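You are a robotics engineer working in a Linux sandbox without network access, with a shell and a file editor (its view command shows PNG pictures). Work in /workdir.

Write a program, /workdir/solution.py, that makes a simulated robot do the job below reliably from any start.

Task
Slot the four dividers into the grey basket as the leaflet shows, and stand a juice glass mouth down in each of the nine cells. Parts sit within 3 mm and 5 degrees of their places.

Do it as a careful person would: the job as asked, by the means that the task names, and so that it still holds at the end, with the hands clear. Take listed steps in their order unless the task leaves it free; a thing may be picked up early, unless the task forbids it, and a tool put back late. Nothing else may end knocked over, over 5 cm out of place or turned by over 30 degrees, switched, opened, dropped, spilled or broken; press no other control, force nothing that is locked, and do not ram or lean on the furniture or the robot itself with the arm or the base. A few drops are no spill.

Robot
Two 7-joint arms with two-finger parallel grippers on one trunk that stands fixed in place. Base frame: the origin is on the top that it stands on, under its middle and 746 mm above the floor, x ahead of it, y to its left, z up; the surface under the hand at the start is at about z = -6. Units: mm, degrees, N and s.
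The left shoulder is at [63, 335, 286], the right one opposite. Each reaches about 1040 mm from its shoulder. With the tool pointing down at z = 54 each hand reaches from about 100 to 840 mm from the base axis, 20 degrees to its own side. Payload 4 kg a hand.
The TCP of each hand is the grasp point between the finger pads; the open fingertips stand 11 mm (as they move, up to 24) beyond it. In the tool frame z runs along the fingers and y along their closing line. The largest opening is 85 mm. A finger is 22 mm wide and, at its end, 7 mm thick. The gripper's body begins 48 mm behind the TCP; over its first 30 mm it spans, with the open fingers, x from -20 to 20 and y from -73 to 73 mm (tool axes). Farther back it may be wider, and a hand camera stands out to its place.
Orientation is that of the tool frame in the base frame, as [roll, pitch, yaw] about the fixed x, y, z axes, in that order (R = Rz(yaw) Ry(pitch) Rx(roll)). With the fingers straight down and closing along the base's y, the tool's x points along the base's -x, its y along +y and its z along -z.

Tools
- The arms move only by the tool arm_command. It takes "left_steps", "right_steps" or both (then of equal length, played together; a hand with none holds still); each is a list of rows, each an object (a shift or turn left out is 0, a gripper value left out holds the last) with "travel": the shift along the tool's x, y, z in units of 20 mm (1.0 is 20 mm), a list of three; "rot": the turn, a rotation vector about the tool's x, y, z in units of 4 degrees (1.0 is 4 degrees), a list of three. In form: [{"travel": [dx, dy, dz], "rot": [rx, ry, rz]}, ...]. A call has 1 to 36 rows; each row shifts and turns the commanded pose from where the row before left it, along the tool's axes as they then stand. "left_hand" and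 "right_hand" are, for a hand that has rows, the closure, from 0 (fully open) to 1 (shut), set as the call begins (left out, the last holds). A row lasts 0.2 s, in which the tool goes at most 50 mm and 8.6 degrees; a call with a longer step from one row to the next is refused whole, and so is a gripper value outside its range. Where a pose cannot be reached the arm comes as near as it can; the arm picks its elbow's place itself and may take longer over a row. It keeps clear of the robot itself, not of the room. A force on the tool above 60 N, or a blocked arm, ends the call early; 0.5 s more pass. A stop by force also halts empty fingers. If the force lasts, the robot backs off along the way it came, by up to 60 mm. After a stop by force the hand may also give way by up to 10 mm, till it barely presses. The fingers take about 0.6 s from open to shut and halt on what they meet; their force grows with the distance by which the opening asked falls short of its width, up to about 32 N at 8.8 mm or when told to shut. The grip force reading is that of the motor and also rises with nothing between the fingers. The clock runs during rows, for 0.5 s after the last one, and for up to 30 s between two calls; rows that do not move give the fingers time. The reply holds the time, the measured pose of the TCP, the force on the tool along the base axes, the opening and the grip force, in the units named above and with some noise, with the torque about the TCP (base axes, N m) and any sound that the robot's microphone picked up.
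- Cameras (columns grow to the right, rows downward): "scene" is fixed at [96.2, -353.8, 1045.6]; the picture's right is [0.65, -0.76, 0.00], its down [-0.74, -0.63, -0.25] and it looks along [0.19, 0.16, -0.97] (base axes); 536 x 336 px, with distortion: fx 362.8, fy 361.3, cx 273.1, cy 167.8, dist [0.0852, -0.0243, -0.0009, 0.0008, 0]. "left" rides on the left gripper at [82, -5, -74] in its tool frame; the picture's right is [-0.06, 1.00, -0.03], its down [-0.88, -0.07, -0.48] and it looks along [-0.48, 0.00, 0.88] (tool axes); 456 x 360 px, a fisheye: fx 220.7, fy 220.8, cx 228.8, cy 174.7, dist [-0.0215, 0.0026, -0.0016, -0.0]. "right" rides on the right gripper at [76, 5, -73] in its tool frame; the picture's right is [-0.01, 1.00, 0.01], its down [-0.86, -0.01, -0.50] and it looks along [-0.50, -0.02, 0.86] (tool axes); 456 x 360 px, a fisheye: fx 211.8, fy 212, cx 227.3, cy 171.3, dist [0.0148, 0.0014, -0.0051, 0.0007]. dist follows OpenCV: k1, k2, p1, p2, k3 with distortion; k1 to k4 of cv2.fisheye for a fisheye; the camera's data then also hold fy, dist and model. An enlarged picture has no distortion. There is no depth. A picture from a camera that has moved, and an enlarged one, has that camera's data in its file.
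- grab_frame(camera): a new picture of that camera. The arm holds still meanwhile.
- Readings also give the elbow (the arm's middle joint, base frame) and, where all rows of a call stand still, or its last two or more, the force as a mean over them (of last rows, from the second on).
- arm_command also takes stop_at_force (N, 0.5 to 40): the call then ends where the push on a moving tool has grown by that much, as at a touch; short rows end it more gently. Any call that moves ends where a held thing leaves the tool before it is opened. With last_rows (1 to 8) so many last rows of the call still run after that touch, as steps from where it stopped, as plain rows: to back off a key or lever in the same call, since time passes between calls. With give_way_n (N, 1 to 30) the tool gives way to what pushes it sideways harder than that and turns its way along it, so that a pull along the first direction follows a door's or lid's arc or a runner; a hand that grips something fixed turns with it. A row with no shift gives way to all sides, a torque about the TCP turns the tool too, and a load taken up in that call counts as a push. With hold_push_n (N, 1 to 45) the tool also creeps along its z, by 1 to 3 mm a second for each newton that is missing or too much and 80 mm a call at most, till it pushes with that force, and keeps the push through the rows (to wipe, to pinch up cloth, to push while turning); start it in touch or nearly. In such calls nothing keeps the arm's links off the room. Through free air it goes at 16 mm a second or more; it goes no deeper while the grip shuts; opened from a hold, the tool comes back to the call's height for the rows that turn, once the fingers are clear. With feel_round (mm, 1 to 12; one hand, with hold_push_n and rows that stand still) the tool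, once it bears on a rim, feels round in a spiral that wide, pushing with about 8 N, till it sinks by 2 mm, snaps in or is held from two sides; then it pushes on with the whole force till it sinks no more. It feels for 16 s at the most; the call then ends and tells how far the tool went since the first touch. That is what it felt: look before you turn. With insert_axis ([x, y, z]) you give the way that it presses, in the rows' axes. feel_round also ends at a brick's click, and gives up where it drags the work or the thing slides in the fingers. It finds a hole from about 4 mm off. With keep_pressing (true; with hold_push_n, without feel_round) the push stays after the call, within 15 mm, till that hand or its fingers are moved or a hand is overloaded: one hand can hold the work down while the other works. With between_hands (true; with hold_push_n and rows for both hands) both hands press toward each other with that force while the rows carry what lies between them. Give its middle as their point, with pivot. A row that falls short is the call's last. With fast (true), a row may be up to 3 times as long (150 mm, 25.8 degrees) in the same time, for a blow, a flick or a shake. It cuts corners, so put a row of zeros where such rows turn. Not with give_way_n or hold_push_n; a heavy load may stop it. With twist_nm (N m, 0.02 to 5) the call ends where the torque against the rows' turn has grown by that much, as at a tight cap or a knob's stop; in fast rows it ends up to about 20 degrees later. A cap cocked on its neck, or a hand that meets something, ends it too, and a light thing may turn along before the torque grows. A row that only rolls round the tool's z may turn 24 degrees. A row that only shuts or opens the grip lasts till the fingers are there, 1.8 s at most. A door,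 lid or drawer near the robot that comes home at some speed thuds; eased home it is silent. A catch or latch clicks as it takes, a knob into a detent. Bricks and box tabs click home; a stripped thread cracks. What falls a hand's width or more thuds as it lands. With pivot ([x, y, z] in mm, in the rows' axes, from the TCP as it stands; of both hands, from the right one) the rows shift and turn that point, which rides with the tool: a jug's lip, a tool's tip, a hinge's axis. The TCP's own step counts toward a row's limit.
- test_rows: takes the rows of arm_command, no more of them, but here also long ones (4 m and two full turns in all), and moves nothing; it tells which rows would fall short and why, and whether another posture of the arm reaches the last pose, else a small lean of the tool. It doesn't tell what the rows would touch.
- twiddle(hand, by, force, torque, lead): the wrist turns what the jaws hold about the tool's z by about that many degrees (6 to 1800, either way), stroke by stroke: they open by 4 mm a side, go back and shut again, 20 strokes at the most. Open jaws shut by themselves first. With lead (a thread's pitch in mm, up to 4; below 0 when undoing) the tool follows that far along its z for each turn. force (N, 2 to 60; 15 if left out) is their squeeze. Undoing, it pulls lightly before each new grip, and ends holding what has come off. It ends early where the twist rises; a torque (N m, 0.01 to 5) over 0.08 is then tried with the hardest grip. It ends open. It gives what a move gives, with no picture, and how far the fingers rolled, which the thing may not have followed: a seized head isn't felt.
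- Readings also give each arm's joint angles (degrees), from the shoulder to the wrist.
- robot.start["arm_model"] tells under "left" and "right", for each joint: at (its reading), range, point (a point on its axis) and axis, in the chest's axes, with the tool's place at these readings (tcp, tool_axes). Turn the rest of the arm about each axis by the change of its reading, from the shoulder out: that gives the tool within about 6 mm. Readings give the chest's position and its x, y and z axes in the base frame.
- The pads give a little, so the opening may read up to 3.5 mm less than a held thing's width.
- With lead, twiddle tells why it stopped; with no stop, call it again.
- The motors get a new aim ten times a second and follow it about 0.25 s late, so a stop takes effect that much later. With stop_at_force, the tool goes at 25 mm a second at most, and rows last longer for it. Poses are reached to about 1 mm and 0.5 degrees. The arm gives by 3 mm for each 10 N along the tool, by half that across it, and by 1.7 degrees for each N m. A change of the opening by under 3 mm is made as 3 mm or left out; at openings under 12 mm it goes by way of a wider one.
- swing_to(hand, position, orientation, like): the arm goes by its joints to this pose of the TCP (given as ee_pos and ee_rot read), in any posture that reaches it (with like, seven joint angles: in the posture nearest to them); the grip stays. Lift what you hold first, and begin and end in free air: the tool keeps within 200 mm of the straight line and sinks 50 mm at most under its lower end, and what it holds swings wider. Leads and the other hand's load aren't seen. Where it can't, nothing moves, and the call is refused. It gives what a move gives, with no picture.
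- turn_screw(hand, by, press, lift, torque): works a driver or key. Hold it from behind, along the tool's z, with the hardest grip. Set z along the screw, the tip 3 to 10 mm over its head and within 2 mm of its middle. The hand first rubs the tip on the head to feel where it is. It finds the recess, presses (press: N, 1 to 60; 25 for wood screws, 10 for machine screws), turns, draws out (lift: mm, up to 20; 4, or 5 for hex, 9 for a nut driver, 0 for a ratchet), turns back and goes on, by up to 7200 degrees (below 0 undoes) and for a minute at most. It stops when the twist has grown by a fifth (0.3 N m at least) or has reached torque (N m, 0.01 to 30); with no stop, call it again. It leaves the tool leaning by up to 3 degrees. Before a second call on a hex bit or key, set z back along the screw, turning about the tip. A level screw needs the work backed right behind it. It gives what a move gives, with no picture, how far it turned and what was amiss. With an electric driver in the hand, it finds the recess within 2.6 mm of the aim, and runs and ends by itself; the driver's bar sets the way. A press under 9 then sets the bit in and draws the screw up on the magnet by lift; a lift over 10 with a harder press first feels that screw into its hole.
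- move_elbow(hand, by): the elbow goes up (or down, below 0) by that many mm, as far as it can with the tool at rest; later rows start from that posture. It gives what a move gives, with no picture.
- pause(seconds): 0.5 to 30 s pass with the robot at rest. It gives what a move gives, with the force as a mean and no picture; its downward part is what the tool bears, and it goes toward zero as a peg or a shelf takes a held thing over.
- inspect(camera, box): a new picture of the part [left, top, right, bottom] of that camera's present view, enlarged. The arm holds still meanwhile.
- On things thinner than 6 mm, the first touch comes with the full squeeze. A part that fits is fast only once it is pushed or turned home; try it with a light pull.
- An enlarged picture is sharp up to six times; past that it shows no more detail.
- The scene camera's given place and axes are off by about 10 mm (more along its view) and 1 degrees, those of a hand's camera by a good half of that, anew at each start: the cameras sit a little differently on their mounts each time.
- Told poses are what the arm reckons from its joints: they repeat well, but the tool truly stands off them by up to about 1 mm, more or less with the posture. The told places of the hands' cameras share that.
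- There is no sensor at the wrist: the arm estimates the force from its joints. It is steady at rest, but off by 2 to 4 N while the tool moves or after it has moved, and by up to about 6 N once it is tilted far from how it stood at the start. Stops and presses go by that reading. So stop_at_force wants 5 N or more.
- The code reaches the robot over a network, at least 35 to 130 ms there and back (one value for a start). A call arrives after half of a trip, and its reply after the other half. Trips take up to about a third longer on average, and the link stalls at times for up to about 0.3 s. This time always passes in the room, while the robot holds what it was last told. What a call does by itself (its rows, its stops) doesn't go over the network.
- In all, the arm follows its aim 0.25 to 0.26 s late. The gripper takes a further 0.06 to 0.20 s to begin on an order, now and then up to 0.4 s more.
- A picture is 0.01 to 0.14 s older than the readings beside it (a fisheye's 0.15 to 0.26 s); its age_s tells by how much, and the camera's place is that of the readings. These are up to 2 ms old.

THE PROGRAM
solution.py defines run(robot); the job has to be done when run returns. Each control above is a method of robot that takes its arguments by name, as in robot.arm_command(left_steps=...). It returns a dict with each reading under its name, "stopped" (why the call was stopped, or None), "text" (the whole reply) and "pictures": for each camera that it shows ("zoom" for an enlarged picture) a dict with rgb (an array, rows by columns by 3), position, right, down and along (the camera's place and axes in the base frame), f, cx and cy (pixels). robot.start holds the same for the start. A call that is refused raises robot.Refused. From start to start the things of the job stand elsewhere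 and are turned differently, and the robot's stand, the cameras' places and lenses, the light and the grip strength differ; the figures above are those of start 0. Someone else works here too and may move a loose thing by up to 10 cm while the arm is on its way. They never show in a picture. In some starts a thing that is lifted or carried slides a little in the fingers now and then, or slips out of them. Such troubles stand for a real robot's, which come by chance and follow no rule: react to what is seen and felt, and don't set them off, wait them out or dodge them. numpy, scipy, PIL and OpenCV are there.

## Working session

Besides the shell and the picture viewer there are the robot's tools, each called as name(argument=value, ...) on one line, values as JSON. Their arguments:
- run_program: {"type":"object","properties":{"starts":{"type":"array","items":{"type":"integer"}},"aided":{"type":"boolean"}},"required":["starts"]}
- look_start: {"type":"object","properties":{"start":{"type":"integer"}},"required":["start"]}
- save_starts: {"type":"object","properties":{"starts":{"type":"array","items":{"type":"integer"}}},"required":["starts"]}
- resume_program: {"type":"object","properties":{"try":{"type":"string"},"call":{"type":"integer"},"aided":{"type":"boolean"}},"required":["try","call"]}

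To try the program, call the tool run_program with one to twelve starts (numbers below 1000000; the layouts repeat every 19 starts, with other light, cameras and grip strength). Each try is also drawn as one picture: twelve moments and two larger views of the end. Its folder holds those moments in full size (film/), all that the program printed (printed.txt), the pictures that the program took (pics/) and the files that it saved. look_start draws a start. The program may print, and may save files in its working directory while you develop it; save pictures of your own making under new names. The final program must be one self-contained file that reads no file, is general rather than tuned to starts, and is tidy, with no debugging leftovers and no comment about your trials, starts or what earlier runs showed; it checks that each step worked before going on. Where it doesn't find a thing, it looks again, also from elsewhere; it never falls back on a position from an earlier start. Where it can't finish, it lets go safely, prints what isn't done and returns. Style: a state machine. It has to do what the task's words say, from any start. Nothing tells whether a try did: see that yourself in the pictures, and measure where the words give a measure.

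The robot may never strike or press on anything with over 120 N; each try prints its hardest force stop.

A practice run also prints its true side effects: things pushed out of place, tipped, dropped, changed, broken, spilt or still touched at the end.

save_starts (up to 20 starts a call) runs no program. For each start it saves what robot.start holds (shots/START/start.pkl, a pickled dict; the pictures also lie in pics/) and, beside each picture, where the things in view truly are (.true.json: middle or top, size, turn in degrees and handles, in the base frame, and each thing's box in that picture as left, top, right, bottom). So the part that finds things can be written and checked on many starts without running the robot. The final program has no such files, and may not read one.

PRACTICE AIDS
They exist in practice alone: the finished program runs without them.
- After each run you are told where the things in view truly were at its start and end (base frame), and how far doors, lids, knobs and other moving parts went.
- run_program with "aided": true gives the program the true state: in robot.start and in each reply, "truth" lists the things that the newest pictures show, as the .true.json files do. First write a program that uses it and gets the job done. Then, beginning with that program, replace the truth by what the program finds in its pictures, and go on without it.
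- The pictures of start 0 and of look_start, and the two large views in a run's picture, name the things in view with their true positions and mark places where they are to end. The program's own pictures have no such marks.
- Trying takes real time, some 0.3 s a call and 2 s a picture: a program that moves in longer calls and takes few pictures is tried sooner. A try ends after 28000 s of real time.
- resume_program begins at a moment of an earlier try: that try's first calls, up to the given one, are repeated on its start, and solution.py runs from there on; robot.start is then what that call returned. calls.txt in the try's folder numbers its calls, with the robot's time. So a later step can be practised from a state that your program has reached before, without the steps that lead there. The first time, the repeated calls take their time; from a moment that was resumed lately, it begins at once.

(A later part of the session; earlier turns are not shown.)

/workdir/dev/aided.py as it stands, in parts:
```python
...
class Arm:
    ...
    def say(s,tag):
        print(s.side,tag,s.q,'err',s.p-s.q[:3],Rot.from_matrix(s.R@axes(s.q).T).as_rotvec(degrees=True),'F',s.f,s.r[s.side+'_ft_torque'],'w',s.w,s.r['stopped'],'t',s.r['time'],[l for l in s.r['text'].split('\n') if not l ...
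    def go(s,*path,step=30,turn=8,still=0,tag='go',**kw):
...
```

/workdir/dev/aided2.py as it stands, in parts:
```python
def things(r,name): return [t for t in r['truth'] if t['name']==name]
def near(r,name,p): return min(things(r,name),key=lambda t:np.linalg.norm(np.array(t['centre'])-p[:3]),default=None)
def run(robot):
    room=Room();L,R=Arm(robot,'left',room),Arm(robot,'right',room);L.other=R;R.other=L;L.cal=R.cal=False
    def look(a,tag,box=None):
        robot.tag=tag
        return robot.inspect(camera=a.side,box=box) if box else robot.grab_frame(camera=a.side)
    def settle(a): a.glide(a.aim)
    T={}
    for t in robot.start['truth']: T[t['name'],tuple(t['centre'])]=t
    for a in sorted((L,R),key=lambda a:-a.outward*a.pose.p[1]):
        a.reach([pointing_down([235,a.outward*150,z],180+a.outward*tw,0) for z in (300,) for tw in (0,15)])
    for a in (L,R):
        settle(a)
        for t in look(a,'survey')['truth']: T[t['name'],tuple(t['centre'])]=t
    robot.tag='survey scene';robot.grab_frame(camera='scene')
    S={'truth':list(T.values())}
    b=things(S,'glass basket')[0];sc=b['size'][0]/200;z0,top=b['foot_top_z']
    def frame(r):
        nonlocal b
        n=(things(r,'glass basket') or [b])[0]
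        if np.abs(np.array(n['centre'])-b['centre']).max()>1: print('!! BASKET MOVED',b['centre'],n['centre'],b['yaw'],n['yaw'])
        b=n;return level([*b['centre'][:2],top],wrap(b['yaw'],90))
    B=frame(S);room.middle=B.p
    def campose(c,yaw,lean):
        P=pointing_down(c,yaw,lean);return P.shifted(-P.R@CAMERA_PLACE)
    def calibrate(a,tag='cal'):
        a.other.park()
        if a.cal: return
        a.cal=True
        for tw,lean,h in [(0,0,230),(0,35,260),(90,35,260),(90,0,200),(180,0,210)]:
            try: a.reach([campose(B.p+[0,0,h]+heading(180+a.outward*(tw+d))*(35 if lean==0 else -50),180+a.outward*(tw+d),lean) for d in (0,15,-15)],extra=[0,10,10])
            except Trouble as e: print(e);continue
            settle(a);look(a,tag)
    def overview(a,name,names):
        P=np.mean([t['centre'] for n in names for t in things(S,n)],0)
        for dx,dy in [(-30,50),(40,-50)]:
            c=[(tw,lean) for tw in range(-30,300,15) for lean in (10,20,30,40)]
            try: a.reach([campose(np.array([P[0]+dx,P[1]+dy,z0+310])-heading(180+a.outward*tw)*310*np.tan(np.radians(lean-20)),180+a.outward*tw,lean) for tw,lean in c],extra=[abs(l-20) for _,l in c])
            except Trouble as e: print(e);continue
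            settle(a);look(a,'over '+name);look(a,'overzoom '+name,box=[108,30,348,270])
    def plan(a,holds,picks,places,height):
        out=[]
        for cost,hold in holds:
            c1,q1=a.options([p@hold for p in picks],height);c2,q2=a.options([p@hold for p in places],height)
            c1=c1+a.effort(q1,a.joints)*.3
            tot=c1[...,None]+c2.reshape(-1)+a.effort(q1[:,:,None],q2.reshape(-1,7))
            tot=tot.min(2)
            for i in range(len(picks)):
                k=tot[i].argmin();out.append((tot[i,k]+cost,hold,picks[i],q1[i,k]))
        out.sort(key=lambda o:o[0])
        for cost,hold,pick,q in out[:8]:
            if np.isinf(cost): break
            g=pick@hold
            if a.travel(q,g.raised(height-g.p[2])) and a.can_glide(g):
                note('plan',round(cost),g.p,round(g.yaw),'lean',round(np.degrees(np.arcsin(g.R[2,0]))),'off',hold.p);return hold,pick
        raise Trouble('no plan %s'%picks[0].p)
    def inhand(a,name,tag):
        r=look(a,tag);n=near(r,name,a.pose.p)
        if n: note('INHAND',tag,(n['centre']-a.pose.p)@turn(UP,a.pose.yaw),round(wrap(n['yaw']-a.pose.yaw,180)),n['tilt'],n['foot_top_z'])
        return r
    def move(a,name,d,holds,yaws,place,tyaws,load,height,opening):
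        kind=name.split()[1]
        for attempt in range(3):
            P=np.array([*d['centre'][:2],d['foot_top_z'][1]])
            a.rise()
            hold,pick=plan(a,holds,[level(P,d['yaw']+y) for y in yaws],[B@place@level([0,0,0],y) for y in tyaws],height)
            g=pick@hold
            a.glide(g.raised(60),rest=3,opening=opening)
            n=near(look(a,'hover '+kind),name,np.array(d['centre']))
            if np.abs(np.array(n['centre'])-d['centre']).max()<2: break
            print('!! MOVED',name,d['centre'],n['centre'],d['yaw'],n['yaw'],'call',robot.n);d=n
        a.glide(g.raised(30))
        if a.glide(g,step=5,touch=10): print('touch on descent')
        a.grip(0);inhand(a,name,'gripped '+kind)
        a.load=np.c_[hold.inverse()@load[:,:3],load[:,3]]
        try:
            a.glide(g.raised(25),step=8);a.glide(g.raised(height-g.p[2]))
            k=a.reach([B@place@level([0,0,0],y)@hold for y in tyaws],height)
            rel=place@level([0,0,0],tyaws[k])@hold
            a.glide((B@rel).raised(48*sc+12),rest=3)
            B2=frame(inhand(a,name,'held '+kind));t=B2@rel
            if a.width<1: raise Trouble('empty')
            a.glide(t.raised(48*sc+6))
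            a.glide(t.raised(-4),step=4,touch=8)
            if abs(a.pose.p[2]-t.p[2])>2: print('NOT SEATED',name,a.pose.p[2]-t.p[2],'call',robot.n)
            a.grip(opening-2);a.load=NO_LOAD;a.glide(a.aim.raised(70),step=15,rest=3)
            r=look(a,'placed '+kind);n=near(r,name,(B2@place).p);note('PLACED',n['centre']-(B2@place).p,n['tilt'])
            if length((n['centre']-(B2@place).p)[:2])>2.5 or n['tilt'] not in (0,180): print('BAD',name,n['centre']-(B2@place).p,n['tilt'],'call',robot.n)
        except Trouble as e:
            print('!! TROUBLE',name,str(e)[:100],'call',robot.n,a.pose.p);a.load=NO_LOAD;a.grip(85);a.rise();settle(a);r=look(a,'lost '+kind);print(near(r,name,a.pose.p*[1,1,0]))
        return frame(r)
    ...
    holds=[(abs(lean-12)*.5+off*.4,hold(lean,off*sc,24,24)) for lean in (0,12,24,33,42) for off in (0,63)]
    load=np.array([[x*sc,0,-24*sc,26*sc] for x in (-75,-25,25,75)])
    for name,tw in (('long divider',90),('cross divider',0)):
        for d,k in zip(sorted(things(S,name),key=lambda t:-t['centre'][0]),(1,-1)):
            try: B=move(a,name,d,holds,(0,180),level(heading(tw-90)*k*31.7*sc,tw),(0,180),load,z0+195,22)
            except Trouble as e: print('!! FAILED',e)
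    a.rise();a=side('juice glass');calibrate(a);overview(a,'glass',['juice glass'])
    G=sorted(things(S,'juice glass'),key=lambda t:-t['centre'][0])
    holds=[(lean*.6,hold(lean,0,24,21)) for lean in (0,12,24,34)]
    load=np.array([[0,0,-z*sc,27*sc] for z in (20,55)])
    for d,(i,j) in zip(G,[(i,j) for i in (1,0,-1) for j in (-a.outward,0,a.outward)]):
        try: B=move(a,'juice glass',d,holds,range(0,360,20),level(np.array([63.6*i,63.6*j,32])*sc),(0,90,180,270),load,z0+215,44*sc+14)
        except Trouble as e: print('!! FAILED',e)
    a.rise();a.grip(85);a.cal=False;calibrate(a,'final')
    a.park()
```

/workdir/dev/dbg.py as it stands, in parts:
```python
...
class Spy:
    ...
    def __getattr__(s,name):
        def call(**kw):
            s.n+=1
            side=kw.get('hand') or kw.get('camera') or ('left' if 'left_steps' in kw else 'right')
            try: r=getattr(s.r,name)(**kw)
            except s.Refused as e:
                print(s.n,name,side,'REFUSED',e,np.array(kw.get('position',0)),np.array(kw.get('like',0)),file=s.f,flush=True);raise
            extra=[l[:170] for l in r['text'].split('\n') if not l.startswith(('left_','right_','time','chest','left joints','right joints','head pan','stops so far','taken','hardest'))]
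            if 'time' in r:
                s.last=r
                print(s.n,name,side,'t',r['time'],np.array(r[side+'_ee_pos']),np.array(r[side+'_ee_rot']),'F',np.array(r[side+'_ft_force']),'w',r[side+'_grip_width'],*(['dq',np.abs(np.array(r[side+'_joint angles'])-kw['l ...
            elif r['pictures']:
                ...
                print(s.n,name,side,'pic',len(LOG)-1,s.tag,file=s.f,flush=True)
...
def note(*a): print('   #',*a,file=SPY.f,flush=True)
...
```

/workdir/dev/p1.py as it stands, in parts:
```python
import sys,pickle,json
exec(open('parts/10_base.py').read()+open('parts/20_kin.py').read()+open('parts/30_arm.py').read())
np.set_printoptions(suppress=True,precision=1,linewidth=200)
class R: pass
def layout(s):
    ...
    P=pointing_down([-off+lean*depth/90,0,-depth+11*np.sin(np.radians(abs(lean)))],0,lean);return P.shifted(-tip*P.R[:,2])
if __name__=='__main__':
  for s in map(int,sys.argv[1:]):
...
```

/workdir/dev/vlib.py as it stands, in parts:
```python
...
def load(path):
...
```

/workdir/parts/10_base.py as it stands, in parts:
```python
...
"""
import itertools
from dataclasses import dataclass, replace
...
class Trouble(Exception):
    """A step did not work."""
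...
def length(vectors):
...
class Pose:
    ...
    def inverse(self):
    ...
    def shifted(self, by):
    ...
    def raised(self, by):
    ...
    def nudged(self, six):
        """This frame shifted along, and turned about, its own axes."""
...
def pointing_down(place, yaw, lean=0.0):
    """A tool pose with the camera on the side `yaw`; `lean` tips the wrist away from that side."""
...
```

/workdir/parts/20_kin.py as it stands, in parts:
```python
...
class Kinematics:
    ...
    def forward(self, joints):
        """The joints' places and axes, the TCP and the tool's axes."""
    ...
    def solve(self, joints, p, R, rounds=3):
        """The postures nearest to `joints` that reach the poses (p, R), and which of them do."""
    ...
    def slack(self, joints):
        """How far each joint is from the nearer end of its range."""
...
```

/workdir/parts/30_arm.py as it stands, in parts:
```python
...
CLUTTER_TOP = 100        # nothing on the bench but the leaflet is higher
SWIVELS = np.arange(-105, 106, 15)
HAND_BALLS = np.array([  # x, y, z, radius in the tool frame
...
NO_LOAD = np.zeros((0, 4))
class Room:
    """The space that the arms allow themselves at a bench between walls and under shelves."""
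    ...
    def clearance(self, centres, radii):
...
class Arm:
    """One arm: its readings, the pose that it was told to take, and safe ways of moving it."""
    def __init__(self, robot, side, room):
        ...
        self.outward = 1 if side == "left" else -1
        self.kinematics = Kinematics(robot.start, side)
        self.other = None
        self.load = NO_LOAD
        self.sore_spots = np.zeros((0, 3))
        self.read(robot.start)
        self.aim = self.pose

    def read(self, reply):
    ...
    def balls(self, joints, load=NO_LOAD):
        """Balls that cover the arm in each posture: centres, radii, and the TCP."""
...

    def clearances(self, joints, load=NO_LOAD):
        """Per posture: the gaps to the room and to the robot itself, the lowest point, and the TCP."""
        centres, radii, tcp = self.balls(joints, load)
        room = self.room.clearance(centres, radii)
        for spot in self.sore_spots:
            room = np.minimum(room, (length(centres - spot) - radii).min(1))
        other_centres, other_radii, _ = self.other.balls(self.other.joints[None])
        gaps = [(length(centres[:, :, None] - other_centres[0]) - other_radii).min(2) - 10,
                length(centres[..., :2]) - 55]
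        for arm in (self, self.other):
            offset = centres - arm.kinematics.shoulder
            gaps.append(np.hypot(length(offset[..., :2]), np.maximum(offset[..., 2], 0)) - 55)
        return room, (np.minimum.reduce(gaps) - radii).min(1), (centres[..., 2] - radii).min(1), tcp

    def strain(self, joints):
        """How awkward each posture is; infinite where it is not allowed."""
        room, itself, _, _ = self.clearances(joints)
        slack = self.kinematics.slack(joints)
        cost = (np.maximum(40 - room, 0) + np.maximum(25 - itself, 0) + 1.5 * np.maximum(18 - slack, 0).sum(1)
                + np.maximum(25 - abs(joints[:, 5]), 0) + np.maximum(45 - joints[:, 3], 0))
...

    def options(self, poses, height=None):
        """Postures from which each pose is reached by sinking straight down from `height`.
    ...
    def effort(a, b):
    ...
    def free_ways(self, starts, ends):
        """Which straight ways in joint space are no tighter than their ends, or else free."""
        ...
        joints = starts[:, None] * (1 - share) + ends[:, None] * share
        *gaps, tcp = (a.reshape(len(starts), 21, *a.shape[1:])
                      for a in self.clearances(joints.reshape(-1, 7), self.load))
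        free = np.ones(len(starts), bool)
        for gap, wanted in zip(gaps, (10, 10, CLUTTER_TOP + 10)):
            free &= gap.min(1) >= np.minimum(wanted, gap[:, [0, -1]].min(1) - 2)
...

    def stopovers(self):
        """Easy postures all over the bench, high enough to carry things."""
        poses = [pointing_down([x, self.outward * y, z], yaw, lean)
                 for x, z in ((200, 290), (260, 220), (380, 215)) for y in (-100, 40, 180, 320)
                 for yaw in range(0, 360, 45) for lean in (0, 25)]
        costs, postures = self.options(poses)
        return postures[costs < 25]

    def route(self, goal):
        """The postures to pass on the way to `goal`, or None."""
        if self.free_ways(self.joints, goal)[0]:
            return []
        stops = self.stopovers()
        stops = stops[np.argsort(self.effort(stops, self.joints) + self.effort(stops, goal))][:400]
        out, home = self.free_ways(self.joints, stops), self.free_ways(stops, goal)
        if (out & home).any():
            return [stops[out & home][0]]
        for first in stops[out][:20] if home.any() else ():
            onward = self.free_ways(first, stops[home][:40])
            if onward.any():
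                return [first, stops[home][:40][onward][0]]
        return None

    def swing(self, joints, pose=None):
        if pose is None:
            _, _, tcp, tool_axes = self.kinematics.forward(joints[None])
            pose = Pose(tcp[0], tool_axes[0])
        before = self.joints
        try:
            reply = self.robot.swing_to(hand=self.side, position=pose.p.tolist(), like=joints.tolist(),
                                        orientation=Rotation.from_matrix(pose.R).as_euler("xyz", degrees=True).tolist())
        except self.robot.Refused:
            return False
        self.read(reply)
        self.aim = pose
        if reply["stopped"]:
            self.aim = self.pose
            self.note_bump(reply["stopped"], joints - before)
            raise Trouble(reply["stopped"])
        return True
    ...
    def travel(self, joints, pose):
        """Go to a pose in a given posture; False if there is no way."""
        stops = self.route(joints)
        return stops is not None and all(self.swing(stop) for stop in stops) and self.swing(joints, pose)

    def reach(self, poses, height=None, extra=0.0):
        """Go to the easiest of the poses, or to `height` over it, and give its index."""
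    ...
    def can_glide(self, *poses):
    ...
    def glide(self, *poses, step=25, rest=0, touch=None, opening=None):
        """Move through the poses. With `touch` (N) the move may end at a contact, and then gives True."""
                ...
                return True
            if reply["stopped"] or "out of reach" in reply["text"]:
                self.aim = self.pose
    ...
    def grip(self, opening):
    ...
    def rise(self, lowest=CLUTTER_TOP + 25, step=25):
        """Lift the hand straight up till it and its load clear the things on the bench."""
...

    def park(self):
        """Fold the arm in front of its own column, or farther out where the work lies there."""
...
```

```bash
cd /workdir && python3 - <<'E'
s=open('parts/30_arm.py').read()
old=s[s.index("    def clearances(self"):s.index("    def strain(self")]
new='''    def clearances(self, joints, load=NO_LOAD):
        """Per posture: the gaps to the room and to the robot's stand, the lowest point, and the TCP."""
        centres, radii, tcp = self.balls(joints, load)
        room = self.room.clearance(centres, radii)
        for spot in self.sore_spots:
            room = np.minimum(room, (length(centres - spot) - radii).min(1))
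        gaps = [length(centres[..., :2]) - POST_RADIUS]
        for arm in (self, self.other):
            offset = centres - arm.kinematics.shoulder
            gaps.append(np.hypot(length(offset[..., :2]), np.maximum(offset[..., 2], 0)) - POST_RADIUS)
        return room, (np.minimum.reduce(gaps) - radii).min(1), (centres[..., 2] - radii).min(1), tcp

    def elbow_room(self, joints, other_joints, load=NO_LOAD):
        """Per posture: the gap to the other arm in any of its postures."""
        centres, radii, _ = self.balls(joints, load)
        others, other_radii, _ = self.other.balls(np.atleast_2d(other_joints), self.other.load)
        return np.min([(length(centres[:, :, None] - other) - other_radii).min(2) - radii for other in others], (0, 2))

'''
s=s.replace(old,new)
s=s.replace("SWIVELS =","POST_RADIUS = 55         # of the mast and the shoulders' columns\nSWIVELS =",1)
s=s.replace('''        *gaps, tcp = (a.reshape(len(starts), 21, *a.shape[1:])
                      for a in self.clearances(joints.reshape(-1, 7), self.load))
        free = np.ones(len(starts), bool)
        for gap, wanted in zip(gaps, (10, 10, CLUTTER_TOP + 10)):''','''        joints = joints.reshape(-1, 7)
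        measures = self.elbow_room(joints, self.other.joints, self.load), *self.clearances(joints, self.load)
        *gaps, tcp = (a.reshape(len(starts), 21, *a.shape[1:]) for a in measures)
        free = np.ones(len(starts), bool)
        for gap, wanted in zip(gaps, (20, 10, 10, CLUTTER_TOP + 10)):''')
s=s.replace('''        stops = self.route(joints)
        return''','''        self.other.park(joints)
        self.parked = False
        stops = self.route(joints)
        return''')
old=s[s.index("    def park(self)"):]
new='''    def park(self, other_goal=None):
        """Get out of the way, on the arm's own side, of where the other arm is and of where it will go."""
        busy = [self.other.joints] + ([] if other_goal is None else [other_goal])
        if self.parked and self.elbow_room(self.joints[None], busy)[0] > 50:
            return
        self.rise()
        side = max(320, 320 + (0 if self.room.middle is None else self.outward * self.room.middle[1]))
        costs, postures = self.options([pointing_down([x, self.outward * (side + out), 235], yaw)
                                        for x, out in ((235, 0), (300, 0), (300, 70), (400, 70), (320, 140))
                                        for yaw in range(0, 360, 45)])
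        costs, postures = costs[np.isfinite(costs)], postures[np.isfinite(costs)]
        costs += self.effort(postures, self.joints) + 2 * np.maximum(90 - self.elbow_room(postures, busy), 0)
        costs += 0.2 * self.kinematics.forward(postures)[2][:, 0]
        for goal in postures[np.argsort(costs)[:12]]:
            stops = self.route(goal)
            if stops is not None and all(self.swing(stop) for stop in [*stops, goal]):
                self.parked = True
                return
'''
s=s.replace(old,new)
s=s.replace("        self.load = NO_LOAD\n","        self.load = NO_LOAD\n        self.parked = False\n",1)
open('parts/30_arm.py','w').write(s)
E
cat > dev/fake.py <<'E'
"""offline kinematic stand-in: python3 dev/fake.py solution.py starts..."""
import sys,pickle,json,time,os
import numpy as np
from scipy.spatial.transform import Rotation
class Refused(Exception): pass
class Fake:
    Refused=Refused
    def __init__(s,n,ns):
        s.start=pickle.load(open(f'/workdir/shots/{n}/start.pkl','rb'));th={}
        for c in ['scene','right','left']:
            for t in json.load(open(f'/workdir/shots/{n}/pics/000_{c}.true.json'))['things']: th[(t['name'],tuple(t['centre']))]=t
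        s.T=list(th.values());s.start['truth']=json.loads(json.dumps(s.T));s.ns=ns
        s.k={a:ns['Kinematics'](s.start,a) for a in('left','right')};s.q={a:np.array(s.start[a+'_joint angles']) for a in s.k};s.w={a:85 for a in s.k};s.t=0;s.held={}
        s.aim={a:s.pose(a) for a in s.k}
    def pose(s,a): _,_,p,R=s.k[a].forward(s.q[a][None]);return s.ns['Pose'](p[0],R[0])
    def reply(s,stopped=None):
        r=dict(time=round(s.t,1),stopped=stopped,text=stopped or '',pictures={})
        for a in s.k:
            P=s.pose(a);r.update({a+'_ee_pos':P.p,a+'_ee_rot':Rotation.from_matrix(P.R).as_euler('xyz',degrees=True),a+'_joint angles':s.q[a],a+'_ft_force':[0,0,0],a+'_ft_torque':[0,0,0],a+'_grip_width':s.w[a],a+'_elbow':s.k[a].forward(s.q[a][None])[0][0,3]})
            if a in s.held:
                t,rel=s.held[a];X=P@rel;t['centre']=list(X.p);t['yaw']=X.yaw;t['foot_top_z']=[X.p[2]-t['size'][2]/2,X.p[2]+t['size'][2]/2]
        return r
    def swing_to(s,hand,position,orientation,like):
        s.t+=1+np.abs(s.q[hand]-like).max()/20;s.q[hand]=np.array(like);s.aim[hand]=s.ns['Pose'](np.array(position),Rotation.from_euler('xyz',orientation,degrees=True).as_matrix());return s.reply()
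    def play(s,a,rows):
        P,q=s.aim[a],s.q[a]
        for r in rows:
            P=P.nudged(np.r_[np.array(r.get('travel',[0,0,0]))*20,np.array(r.get('rot',[0,0,0]))*4]);qq,ok=s.k[a].solve(q[None],P.p[None],P.R[None]);q=qq[0]
            if not ok[0] or s.k[a].slack(q).min()<0: return P,q,False
        return P,q,True
    def test_rows(s,**kw):
        a='left' if 'left_steps' in kw else 'right';return dict(text='ok' if s.play(a,kw[a+'_steps'])[2] else 'would fall short',pictures={})
    def arm_command(s,**kw):
        a='left' if 'left_steps' in kw else 'right';s.aim[a],s.q[a],ok=s.play(a,kw[a+'_steps']);s.t+=.6+.2*len(kw[a+'_steps'])
        if a+'_hand' in kw:
            s.w[a]=85*(1-kw[a+'_hand']);s.held.pop(a,None)
            if s.w[a]<1:
                P=s.pose(a);t=min((t for t in s.T if t['name'].split()[1] in('divider','glass')),key=lambda t:np.linalg.norm(np.maximum(abs(s.ns['level'](t['centre'],t['yaw']).inverse()@(P@[0,0,20]))-np.array(t['size'])/2,0)))
                s.held[a]=t,P.inverse()@s.ns['level'](t['centre'],t['yaw']);s.w[a]=min(t['size'][1],44)
        return s.reply(None if ok else 'out of reach')
    def grab_frame(s,camera,box=None): return dict(text='',pictures={camera:{}},truth=json.loads(json.dumps(s.T)))
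    inspect=grab_frame
if __name__=='__main__':
    src=open(sys.argv[1]).read();os.makedirs('/tmp/fk',exist_ok=True);os.chdir('/tmp/fk')
    for n in sys.argv[2:]:
        ns={'__name__':'sol'};sys.modules['sol']=type(sys)('sol');exec(compile(src,'solution.py','exec'),ns);f=Fake(int(n),ns);t=time.time();ns['run'](f);print('== layout',n,'sim',round(f.t),'cpu',round(time.time()-t),flush=True);os.system(f'cp trace.txt trace{n}.txt')
E
python3 - <<'E'
s=open('/workdir/dev/aided2.py').read()
s=s.replace('''    for a in sorted((L,R),key=lambda a:-a.outward*a.pose.p[1]):
        a.reach([pointing_down([235,a.outward*150,z],180+a.outward*tw,0) for z in (300,) for tw in (0,15)])
    for a in (L,R):
        settle(a)
''','''    for a in sorted((L,R),key=lambda a:a.outward*a.pose.p[1]):
        a.reach([pointing_down([235,a.outward*110,z],180+a.outward*tw,0) for z in (300,) for tw in (0,15)])
        settle(a)
''')
s=s.replace("        a.other.park()\n","")
old=s[s.index("    def plan("):s.index("    def inhand(")]
new='''    def plan(cur,holds,picks,places,height):
        out=[]
        for a in (cur,cur.other):
          for cost,hold in holds:
            c1,q1=a.options([p@hold for p in picks],height);c2,q2=a.options([p@hold for p in places],height)
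            c1=c1+a.effort(q1,a.joints)*.3
            tot=c1[...,None]+c2.reshape(-1)+a.effort(q1[:,:,None],q2.reshape(-1,7))
            tot=tot.min(2)
            for i in range(len(picks)):
                for h in (0,1):
                    k=tot[i,15*h:15*h+15].argmin()+15*h;out.append((tot[i,k]+cost+(20 if a is not cur else 0),a,hold,picks[i],q1[i,k]))
          if min(o[0] for o in out)<35: break
        out.sort(key=lambda o:o[0])
        for cost,a,hold,pick,q in out[:8]:
            if np.isinf(cost): break
            g=pick@hold
            calibrate(a)
            if a.travel(q,g.raised(height-g.p[2])) and a.can_glide(g):
                note('plan',a.side,round(cost),g.p,round(g.yaw),'lean',round(np.degrees(np.arcsin(g.R[2,0]))),'off',hold.p);return a,hold,pick
            note('no travel')
        raise Trouble('no plan %s'%picks[0].p)
'''
s=s.replace(old,new)
s=s.replace("    def move(a,name,d,","    def move(name,d,").replace("        kind=name.split()[1]\n","        nonlocal a\n        kind=name.split()[1]\n").replace("hold,pick=plan(a","a,hold,pick=plan(a").replace("move(a,","move(")
s=s.replace("if np.abs(np.array(n['centre'])-d['centre']).max()<2: break","if n is None or np.abs(np.array(n['centre'])-d['centre']).max()<2: break")
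s=s.replace(";note('PLACED',n['centre']-(B2@place).p,n['tilt'])\n            if length",";n and note('PLACED',n['centre']-(B2@place).p,n['tilt'])\n            if n is None: print('no truth')\n            elif length")
s=s.replace("48*sc+12","48*sc+24").replace("a.glide(t.raised(48*sc+6))","a.glide(t.raised(48*sc+20))")
s=s.replace('''            if abs(a.pose.p[2]-t.p[2])>2: print('NOT SEATED',name,a.pose.p[2]-t.p[2],'call',robot.n)
''','''            for dy in (1.5,-1.5,3,-3):
                if a.pose.p[2]-t.p[2]<22: break
                print('HIGH',kind,round(a.pose.p[2]-t.p[2]),'call',robot.n,'F',a.force@t.R,'T',(np.array(robot.last[a.side+'_ft_torque'])@t.R*1000))
                a.glide(t.raised(48*sc+12).shifted(t.R[:,1]*dy));a.glide(t.raised(-4).shifted(t.R[:,1]*dy),step=4,touch=8)
            note('SEAT',round(a.pose.p[2]-t.p[2],1),'F',a.force@t.R,'T',np.array(robot.last[a.side+'_ft_torque'])@t.R*1000)
''')
s=s.replace("print('!! TROUBLE',name,str(e)[:100],'call',robot.n,a.pose.p);a.load=NO_LOAD;a.grip(85);a.rise();settle(a);r=look(a,'lost '+kind);print(near(r,name,a.pose.p*[1,1,0]))",
"""print('!! TROUBLE',name,str(e)[:70],'call',robot.n,a.pose.p);a.load=NO_LOAD;a.grip(85);a.rise();settle(a);r=look(a,'lost '+kind)
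            n=[t for t in things(r,name) if min(length(np.array(t['centre'])-o['centre']) for o in before)>3] or [near(r,name,np.array(d['centre']))]
            print('   from',d['centre'],'to',[(t['centre'],t['tilt']) for t in n]);n=n[0];overview(a,'lost '+kind,P=np.array(n['centre']))
            if n['tilt']==d['tilt']: return move(name,n,holds,yaws,place,tyaws,load,height,opening)""")
s=s.replace("a.grip(0);inhand(a,name,'gripped '+kind)","a.grip(0);before=things(inhand(a,name,'gripped '+kind),name)")
s=s.replace("""def overview(a,name,names):
        P=np.mean([t['centre'] for n in names for t in things(S,n)],0)""","""def overview(a,name,names=(),P=None):
        if P is None: P=np.mean([t['centre'] for n in names for t in things(S,n)],0)""")
s=s.replace("[(lean*.6,hold(lean,0,24,21))","[(lean*.6,hold(lean,0,32*sc-5,21))")
open('/workdir/dev/aided2.py','w').write(s)
E
cat parts/10_base.py parts/20_kin.py parts/30_arm.py dev/aided2.py dev/dbg.py > solution.py && python3 dev/fake.py solution.py 17 9 0 2 5 2>&1 | tail -30; grep "plan\|no travel" /tmp/fk/trace17.txt
```

```text
the right arm finds no safe way to [407. -70. 205.]
== layout 17 sim 543 cpu 26
the right arm finds no safe way to [397. -47. 206.]
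== layout 9 sim 615 cpu 30
== layout 0 sim 578 cpu 35
== layout 2 sim 488 cpu 14
== layout 5 sim 606 cpu 20
   # plan right 24 [ 407.6 -377.1   52.4] -119 lean 24 off [-3.4  0.   2.4]
   # plan left 44 [ 333.9 -383.6   52.4] -88 lean 24 off [-3.4  0.   2.4]
   # plan left 20 [ 250.7 -368.2   51.8] -79 lean 12 off [-1.8  0.   1.8]
   # no travel
   # plan left 69 [ 171.6 -304.9   51.8] -99 lean 12 off [-67.9   0.    1.8]
   # plan left 36 [428.5 273.2  79.1] 122 lean 24 off [-0.9  0.  -4.9]
   # plan left 25 [422.2 113.5  79.1] 33 lean 24 off [-0.9  0.  -4.9]
   # plan left 33 [411.6 208.3  79. ] 129 lean 34 off [-0.9  0.  -5. ]
   # plan left 24 [339.6 197.2  79.1] 65 lean 24 off [-0.9  0.  -4.9]
   # plan left 35 [336.9 299.7  79.1] 160 lean 24 off [-0.9  0.  -4.9]
   # plan left 17 [326.6 128.7  78.2] 37 lean 12 off [-0.6  0.  -5.8]
   # plan left 15 [248.  102.   76.4] 4 lean 0 off [ 0.   0.  -7.6]
   # plan left 45 [233.8 315.5  79. ] 150 lean 34 off [-0.9  0.  -5. ]
   # plan left 29 [232.6 218.3  79.1] 127 lean 24 off [-0.9  0.  -4.9]
```

```bash
cd /workdir && wc -l solution.py && (python3 dev/fake.py solution.py 1 3 4 6 7 8 10 > /tmp/f1.txt 2>&1 & python3 dev/fake.py solution.py 11 12 13 14 15 16 18 > /tmp/f2.txt 2>&1; wait); grep -v "no safe way to \[.* 2[01].\.\]" /tmp/f1.txt /tmp/f2.txt | cut -c1-150
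```

```text
587 solution.py
Still running in the background as job /tmp/bash_jobs.1000/a99f55e518ec (pid 1975).
```

```bash
cat /tmp/f1.txt /tmp/f2.txt | cut -c1-150; nproc; uptime
```

```text
== layout 1 sim 585 cpu 20
== layout 3 sim 606 cpu 23
== layout 4 sim 626 cpu 26
the right arm finds no safe way to [414. -65. 197.]
the right arm finds no safe way to [414. -65. 197.]
== layout 6 sim 585 cpu 25
== layout 7 sim 602 cpu 33
== layout 11 sim 589 cpu 33
== layout 12 sim 614 cpu 26
== layout 13 sim 610 cpu 30
== layout 14 sim 589 cpu 36
== layout 15 sim 583 cpu 25
== layout 16 sim 586 cpu 26
the right arm finds no safe way to [421. -63. 211.]
== layout 18 sim 603 cpu 29
2
 19:15:27 up  1:01,  0 users,  load average: 1.05, 1.06, 0.73
```

```bash
kill -- -$(cat /tmp/bash_jobs.1000/a99f55e518ec/pid); cd /workdir; timeout 60 python3 -u dev/fake.py solution.py 8 | head -8 | cut -c1-200; grep -B8 -m1 "out of reach" /tmp/fk/trace.txt | cut -c1-220
```

```text
the right arm finds no safe way to [401. -62. 205.]
the right arm finds no safe way to [ 267. -285.  218.]
the right arm finds no safe way to [ 337. -385.  218.]
!! FAILED no plan [ 388. -340.   84.]
!! FAILED no plan [ 381. -413.   84.]
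```

```bash
cd /workdir; tail -32 /tmp/fk/trace.txt | cut -c1-200 | uniq -c | cut -c4-
```

```text
   1 126 arm_command right t 217.9 [369.5 260.3 190. ] [180. -12.  73.] F [0 0 0] w 3.0 
   1 127 swing_to right t 223.5 [333.8 -29.2 190. ] [180. -12. 173.] F [0 0 0] w 3.0 dq 0.0 [   1   72 -105   96   59   98   70] [ 459 -337  421] 
   1 128 arm_command right t 225.3 [333.8 -29.2 128.2] [180. -12. 173.] F [0 0 0] w 3.0 
   1 129 grab_frame right pic 30 held divider
   1    # INHAND held divider [  1.8   0.  -26.8] 0 0 [76.39998447035494, 126.39998447035494]
   1 130 arm_command right t 226.1 [333.8 -29.2 124.2] [180. -12. 173.] F [0 0 0] w 3.0 
   1 131 arm_command right t 230.5 [333.8 -29.2  49.8] [180. -12. 173.] F [0 0 0] w 3.0 
   1    # SEAT -4.0 F [0. 0. 0.] T [0. 0. 0.]
   1 132 arm_command right t 231.5 [333.8 -29.2  49.8] [180. -12. 173.] F [0 0 0] w 20.000000000000004 
   1 133 arm_command right t 233.7 [333.8 -29.2 119.8] [180. -12. 173.] F [0 0 0] w 20.000000000000004 
   1 134 grab_frame right pic 31 placed divider
   1    # PLACED [  0.  -0. -29.] 0
   1 135 arm_command right t 234.7 [333.8 -29.2 149.9] [180. -12. 173.] F [0 0 0] w 20.000000000000004 
  19    # no travel
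```

```bash
cd /workdir; grep "swing_to left" /tmp/fk/trace.txt | tail -2 | cut -c1-200; cat > dev/p2.py <<'E'
import sys;sys.path+=['dev']
from p1 import *
r,T=layout(8);room=Room();L,A=Arm(r,'left',room),Arm(r,'right',room);L.other=A;A.other=L
b=[t for t in T if t['name']=='glass basket'][0];room.middle=np.array(b['centre'])
L.joints=np.zeros(7);A.joints=np.array([1,72,-105,96,59,98,70.])
P=pointing_down([333.8,-29.2,149.9],173,12);A.joints=A.kinematics.solve(A.joints[None],P.p[None],P.R[None])[0][0]
print(A.joints,A.clearances(A.joints[None]))
st=A.stopovers();print(len(st),A.free_ways(A.joints,st).sum())
c,q=A.options([pointing_down([388,-340,84],y,l) for y in range(0,360,30) for l in (0,12,24)],215)
g=q[c<15];print(len(g),A.free_ways(A.joints,g).sum())
for x in g[::len(g)//6]: print(x,A.route(x))
E
python3 dev/p2.py
```

```text
74 swing_to left t 130.5 [214.1 330.9 235. ] [180.  -0. 135.] F [0 0 0] w 20.000000000000004 dq 0.0 [ -62  -25  -37  134  -16   68 -101] [-29 173 666] 
86 swing_to left t 146.9 [214.1 330.9 235. ] [180.  -0. 135.] F [0 0 0] w 20.000000000000004 dq 0.0 [ -62  -25  -37  134  -16   68 -101] [-29 173 666] 
[   0.7   75.7 -102.    98.9   62.4   95.1   69.2] (array([86.4]), array([61.5]), array([125.]), array([[333.8, -29.2, 149.9]]))
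990 88
17 0
[ 51.6  69.3 108.8  99.7 -41.  104.7 -89.3] None
[-128.4  -69.3  -71.2   99.7  -41.   104.7  -89.3] None
[ 57.5  77.8 121.3 106.5 -45.8 102.7 -55.3] None
[ 64.4  58.7 101.4 106.6 -33.7  84.4 -75.3] None
[-118.3  -68.6  -68.6  106.6  -40.5   93.   -64.8] None
[ 65.7  76.6 124.8 116.  -49.   92.1 -26.7] None
[ 74.6  57.  106.9 116.2 -36.2  71.8 -46.7] None
[-114.3  -76.6  -55.2  116.   -49.    92.1  -26.7] None
[-105.4  -57.   -73.1  116.2  -36.2   71.8  -46.7] None
```

```bash
cd /workdir; python3 - <<'E'
s=open('parts/30_arm.py').read()
old=s[s.index("    def stopovers(self)"):s.index("    def swing(self")]
new='''    def stopovers(self):
        """Easy postures all over the bench, high enough to carry things."""
        poses = [pointing_down([x, self.outward * y, z], yaw, lean)
                 for x, z in ((200, 290), (270, 220), (390, 210)) for y in (-240, -100, 40, 180, 320, 440)
                 for yaw in range(0, 360, 45) for lean in (0, 25)]
        costs, postures = self.options(poses)
        return postures[costs < 35]

    def route(self, goal):
        """The postures to pass on the way to `goal`, or None: a best-first search over the stopovers."""
        if self.free_ways(self.joints, goal)[0]:
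            return []
        stops = self.stopovers()
        home, ahead = self.free_ways(stops, goal), self.effort(stops, goal)
        unseen = np.arange(len(stops))
        frontier = [(0.0, 0.0, [])]
        for _ in range(200 if home.any() else 0):
            if not frontier or not len(unseen):
                break
            _, spent, path = heapq.heappop(frontier)
            here = stops[path[-1]] if path else self.joints
            steps = self.effort(stops, here) + 2
            near = unseen[np.argsort(steps[unseen] + 0.5 * ahead[unseen])[:80 if path else 500]]
            near = near[self.free_ways(here, stops[near])]
            if home[near].any():
                return self.shortened([*stops[path], stops[min(near[home[near]], key=(steps + ahead).item)]], goal)
            unseen = np.setdiff1d(unseen, near)
            for k in near:
                heapq.heappush(frontier, (0.3 * (spent + steps[k]) + ahead[k], spent + steps[k], [*path, k]))
        return None

    def shortened(self, stops, goal):
        kept, left = [self.joints], [*stops, goal]
        while left:
            farthest = np.flatnonzero(self.free_ways(kept[-1], np.array(left)))[-1]
            kept, left = [*kept, left[farthest]], left[farthest + 1:]
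        return kept[1:-1]

'''
s=s.replace(old,new);open('parts/30_arm.py','w').write(s)
s=open('parts/10_base.py').read().replace("import itertools","import heapq\nimport itertools");open('parts/10_base.py','w').write(s)
E
sed -i 's/^for x in g.*/import time\nfor x in g[::len(g)\/\/6]: t=time.time();print(x,A.route(x),time.time()-t)/' dev/p2.py; timeout 200 python3 dev/p2.py
```

```text
[   0.7   75.7 -102.    98.9   62.4   95.1   69.2] (array([86.4]), array([61.5]), array([125.]), array([[333.8, -29.2, 149.9]]))
2135 202
17 0
[ 51.6  69.3 108.8  99.7 -41.  104.7 -89.3] [array([ 32.1,  59.5, -51.9,  48. ,  19.3,  77.6,  70.3]), array([ 51.1,  58.2, -33.9,  35.6,  28.3,  91.1,  20. ]), array([ 73.3,  58.8,  50.6,  37.9, -41.5,  94.4, -44.9])] 1.9314563274383545
[-128.4  -69.3  -71.2   99.7  -41.   104.7  -89.3] [array([ 46.5,  65.3, -84.4,  53.2,  66.8, 100.3,  34.4]), array([ 56.9,  49.4, -56.3,  49.5,  39.5,  95.9,  -6.3]), array([  7.7, -23.1, -41.8, 126.7, -17.8,  46.7,   4.1]), array([-76.7, -22.6, -53.2, 132.1, -20.1,  63.4, -55. ]), array([-127.7,  -39.1,  -37. ,  124.6,  -22.3,   88.6,  -82. ]), array([-106.2,  -51.6,  -53.6,  135.9,  -30.7,   59.3,  -21. ])] 8.471181154251099
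[ 57.5  77.8 121.3 106.5 -45.8 102.7 -55.3] [array([ 32.1,  59.5, -51.9,  48. ,  19.3,  77.6,  70.3]), array([ 51.1,  58.2, -33.9,  35.6,  28.3,  91.1,  65. ]), array([ 92.2,  15.4,  47.8, 110.7, -13.2,  59.5,   6.4])] 2.848778009414673
[ 64.4  58.7 101.4 106.6 -33.7  84.4 -75.3] [array([ 32.1,  59.5, -51.9,  48. ,  19.3,  77.6,  70.3]), array([ 51.1,  58.2, -33.9,  35.6,  28.3,  91.1,  20. ]), array([ 75.7,  40.4,  44.1,  75.2, -27.8,  75.1, -31.6])] 2.3806402683258057
[-118.3  -68.6  -68.6  106.6  -40.5   93.   -64.8] [array([ 46.5,  65.3, -84.4,  53.2,  66.8, 100.3,  34.4]), array([ 56.9,  49.4, -56.3,  49.5,  39.5,  95.9,  -6.3]), array([  7.7, -23.1, -41.8, 126.7, -17.8,  46.7,   4.1]), array([-76.7, -22.6, -53.2, 132.1, -20.1,  63.4, -55. ]), array([-118. ,  -33.5,  -84.4,  123.1,   -9.5,   65.2,  -94.6])] 8.291682481765747
[ 65.7  76.6 124.8 116.  -49.   92.1 -26.7] [array([ 32.1,  59.5, -51.9,  48. ,  19.3,  77.6,  70.3]), array([ 54.3,  57.4, -17. ,  36.5,  -8.3,  98. , 114.5]), array([ 76.2,  62.1,  66.4,  38.1, -55. ,  98.6,  48.7])] 2.8336992263793945
[ 74.6  57.  106.9 116.2 -36.2  71.8 -46.7] [array([ 32.1,  59.5, -51.9,  48. ,  19.3,  77.6,  70.3]), array([ 51.1,  58.2, -33.9,  35.6,  28.3,  91.1,  65. ]), array([ 75.7,  40.4,  44.1,  75.2, -27.8,  75.1,  13.4])] 1.9249200820922852
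[-114.3  -76.6  -55.2  116.   -49.    92.1  -26.7] [array([ 46.5,  65.3, -84.4,  53.2,  66.8, 100.3,  34.4]), array([ 56.9,  49.4, -56.3,  49.5,  39.5,  95.9,  -6.3]), array([  7.7, -23.1, -41.8, 126.7, -17.8,  46.7,   4.1]), array([-76.7, -22.6, -53.2, 132.1, -20.1,  63.4, -10. ]), array([-108.1,  -32.2,  -71.2,  133.7,  -43.2,   38.4,   18.2])] 8.845644235610962
[-105.4  -57.   -73.1  116.2  -36.2   71.8  -46.7] [array([ 46.5,  65.3, -84.4,  53.2,  66.8, 100.3,  34.4]), array([ 56.9,  49.4, -56.3,  49.5,  39.5,  95.9,  -6.3]), array([  7.7, -23.1, -41.8, 126.7, -17.8,  46.7,   4.1]), array([-76.7, -22.6, -53.2, 132.1, -20.1,  63.4, -55. ]), array([-117.1,  -35.4,  -91.3,  119.8,  -16.2,   49.7,  -58.3])] 10.582398891448975
```

```bash
cd /workdir; cat parts/10_base.py parts/20_kin.py parts/30_arm.py dev/aided2.py dev/dbg.py > solution.py && export OMP_NUM_THREADS=1 OPENBLAS_NUM_THREADS=1; timeout 250 python3 dev/fake.py solution.py 8 10 | cut -c1-150
```

```text
== layout 8 sim 664 cpu 86
== layout 10 sim 667 cpu 89
```

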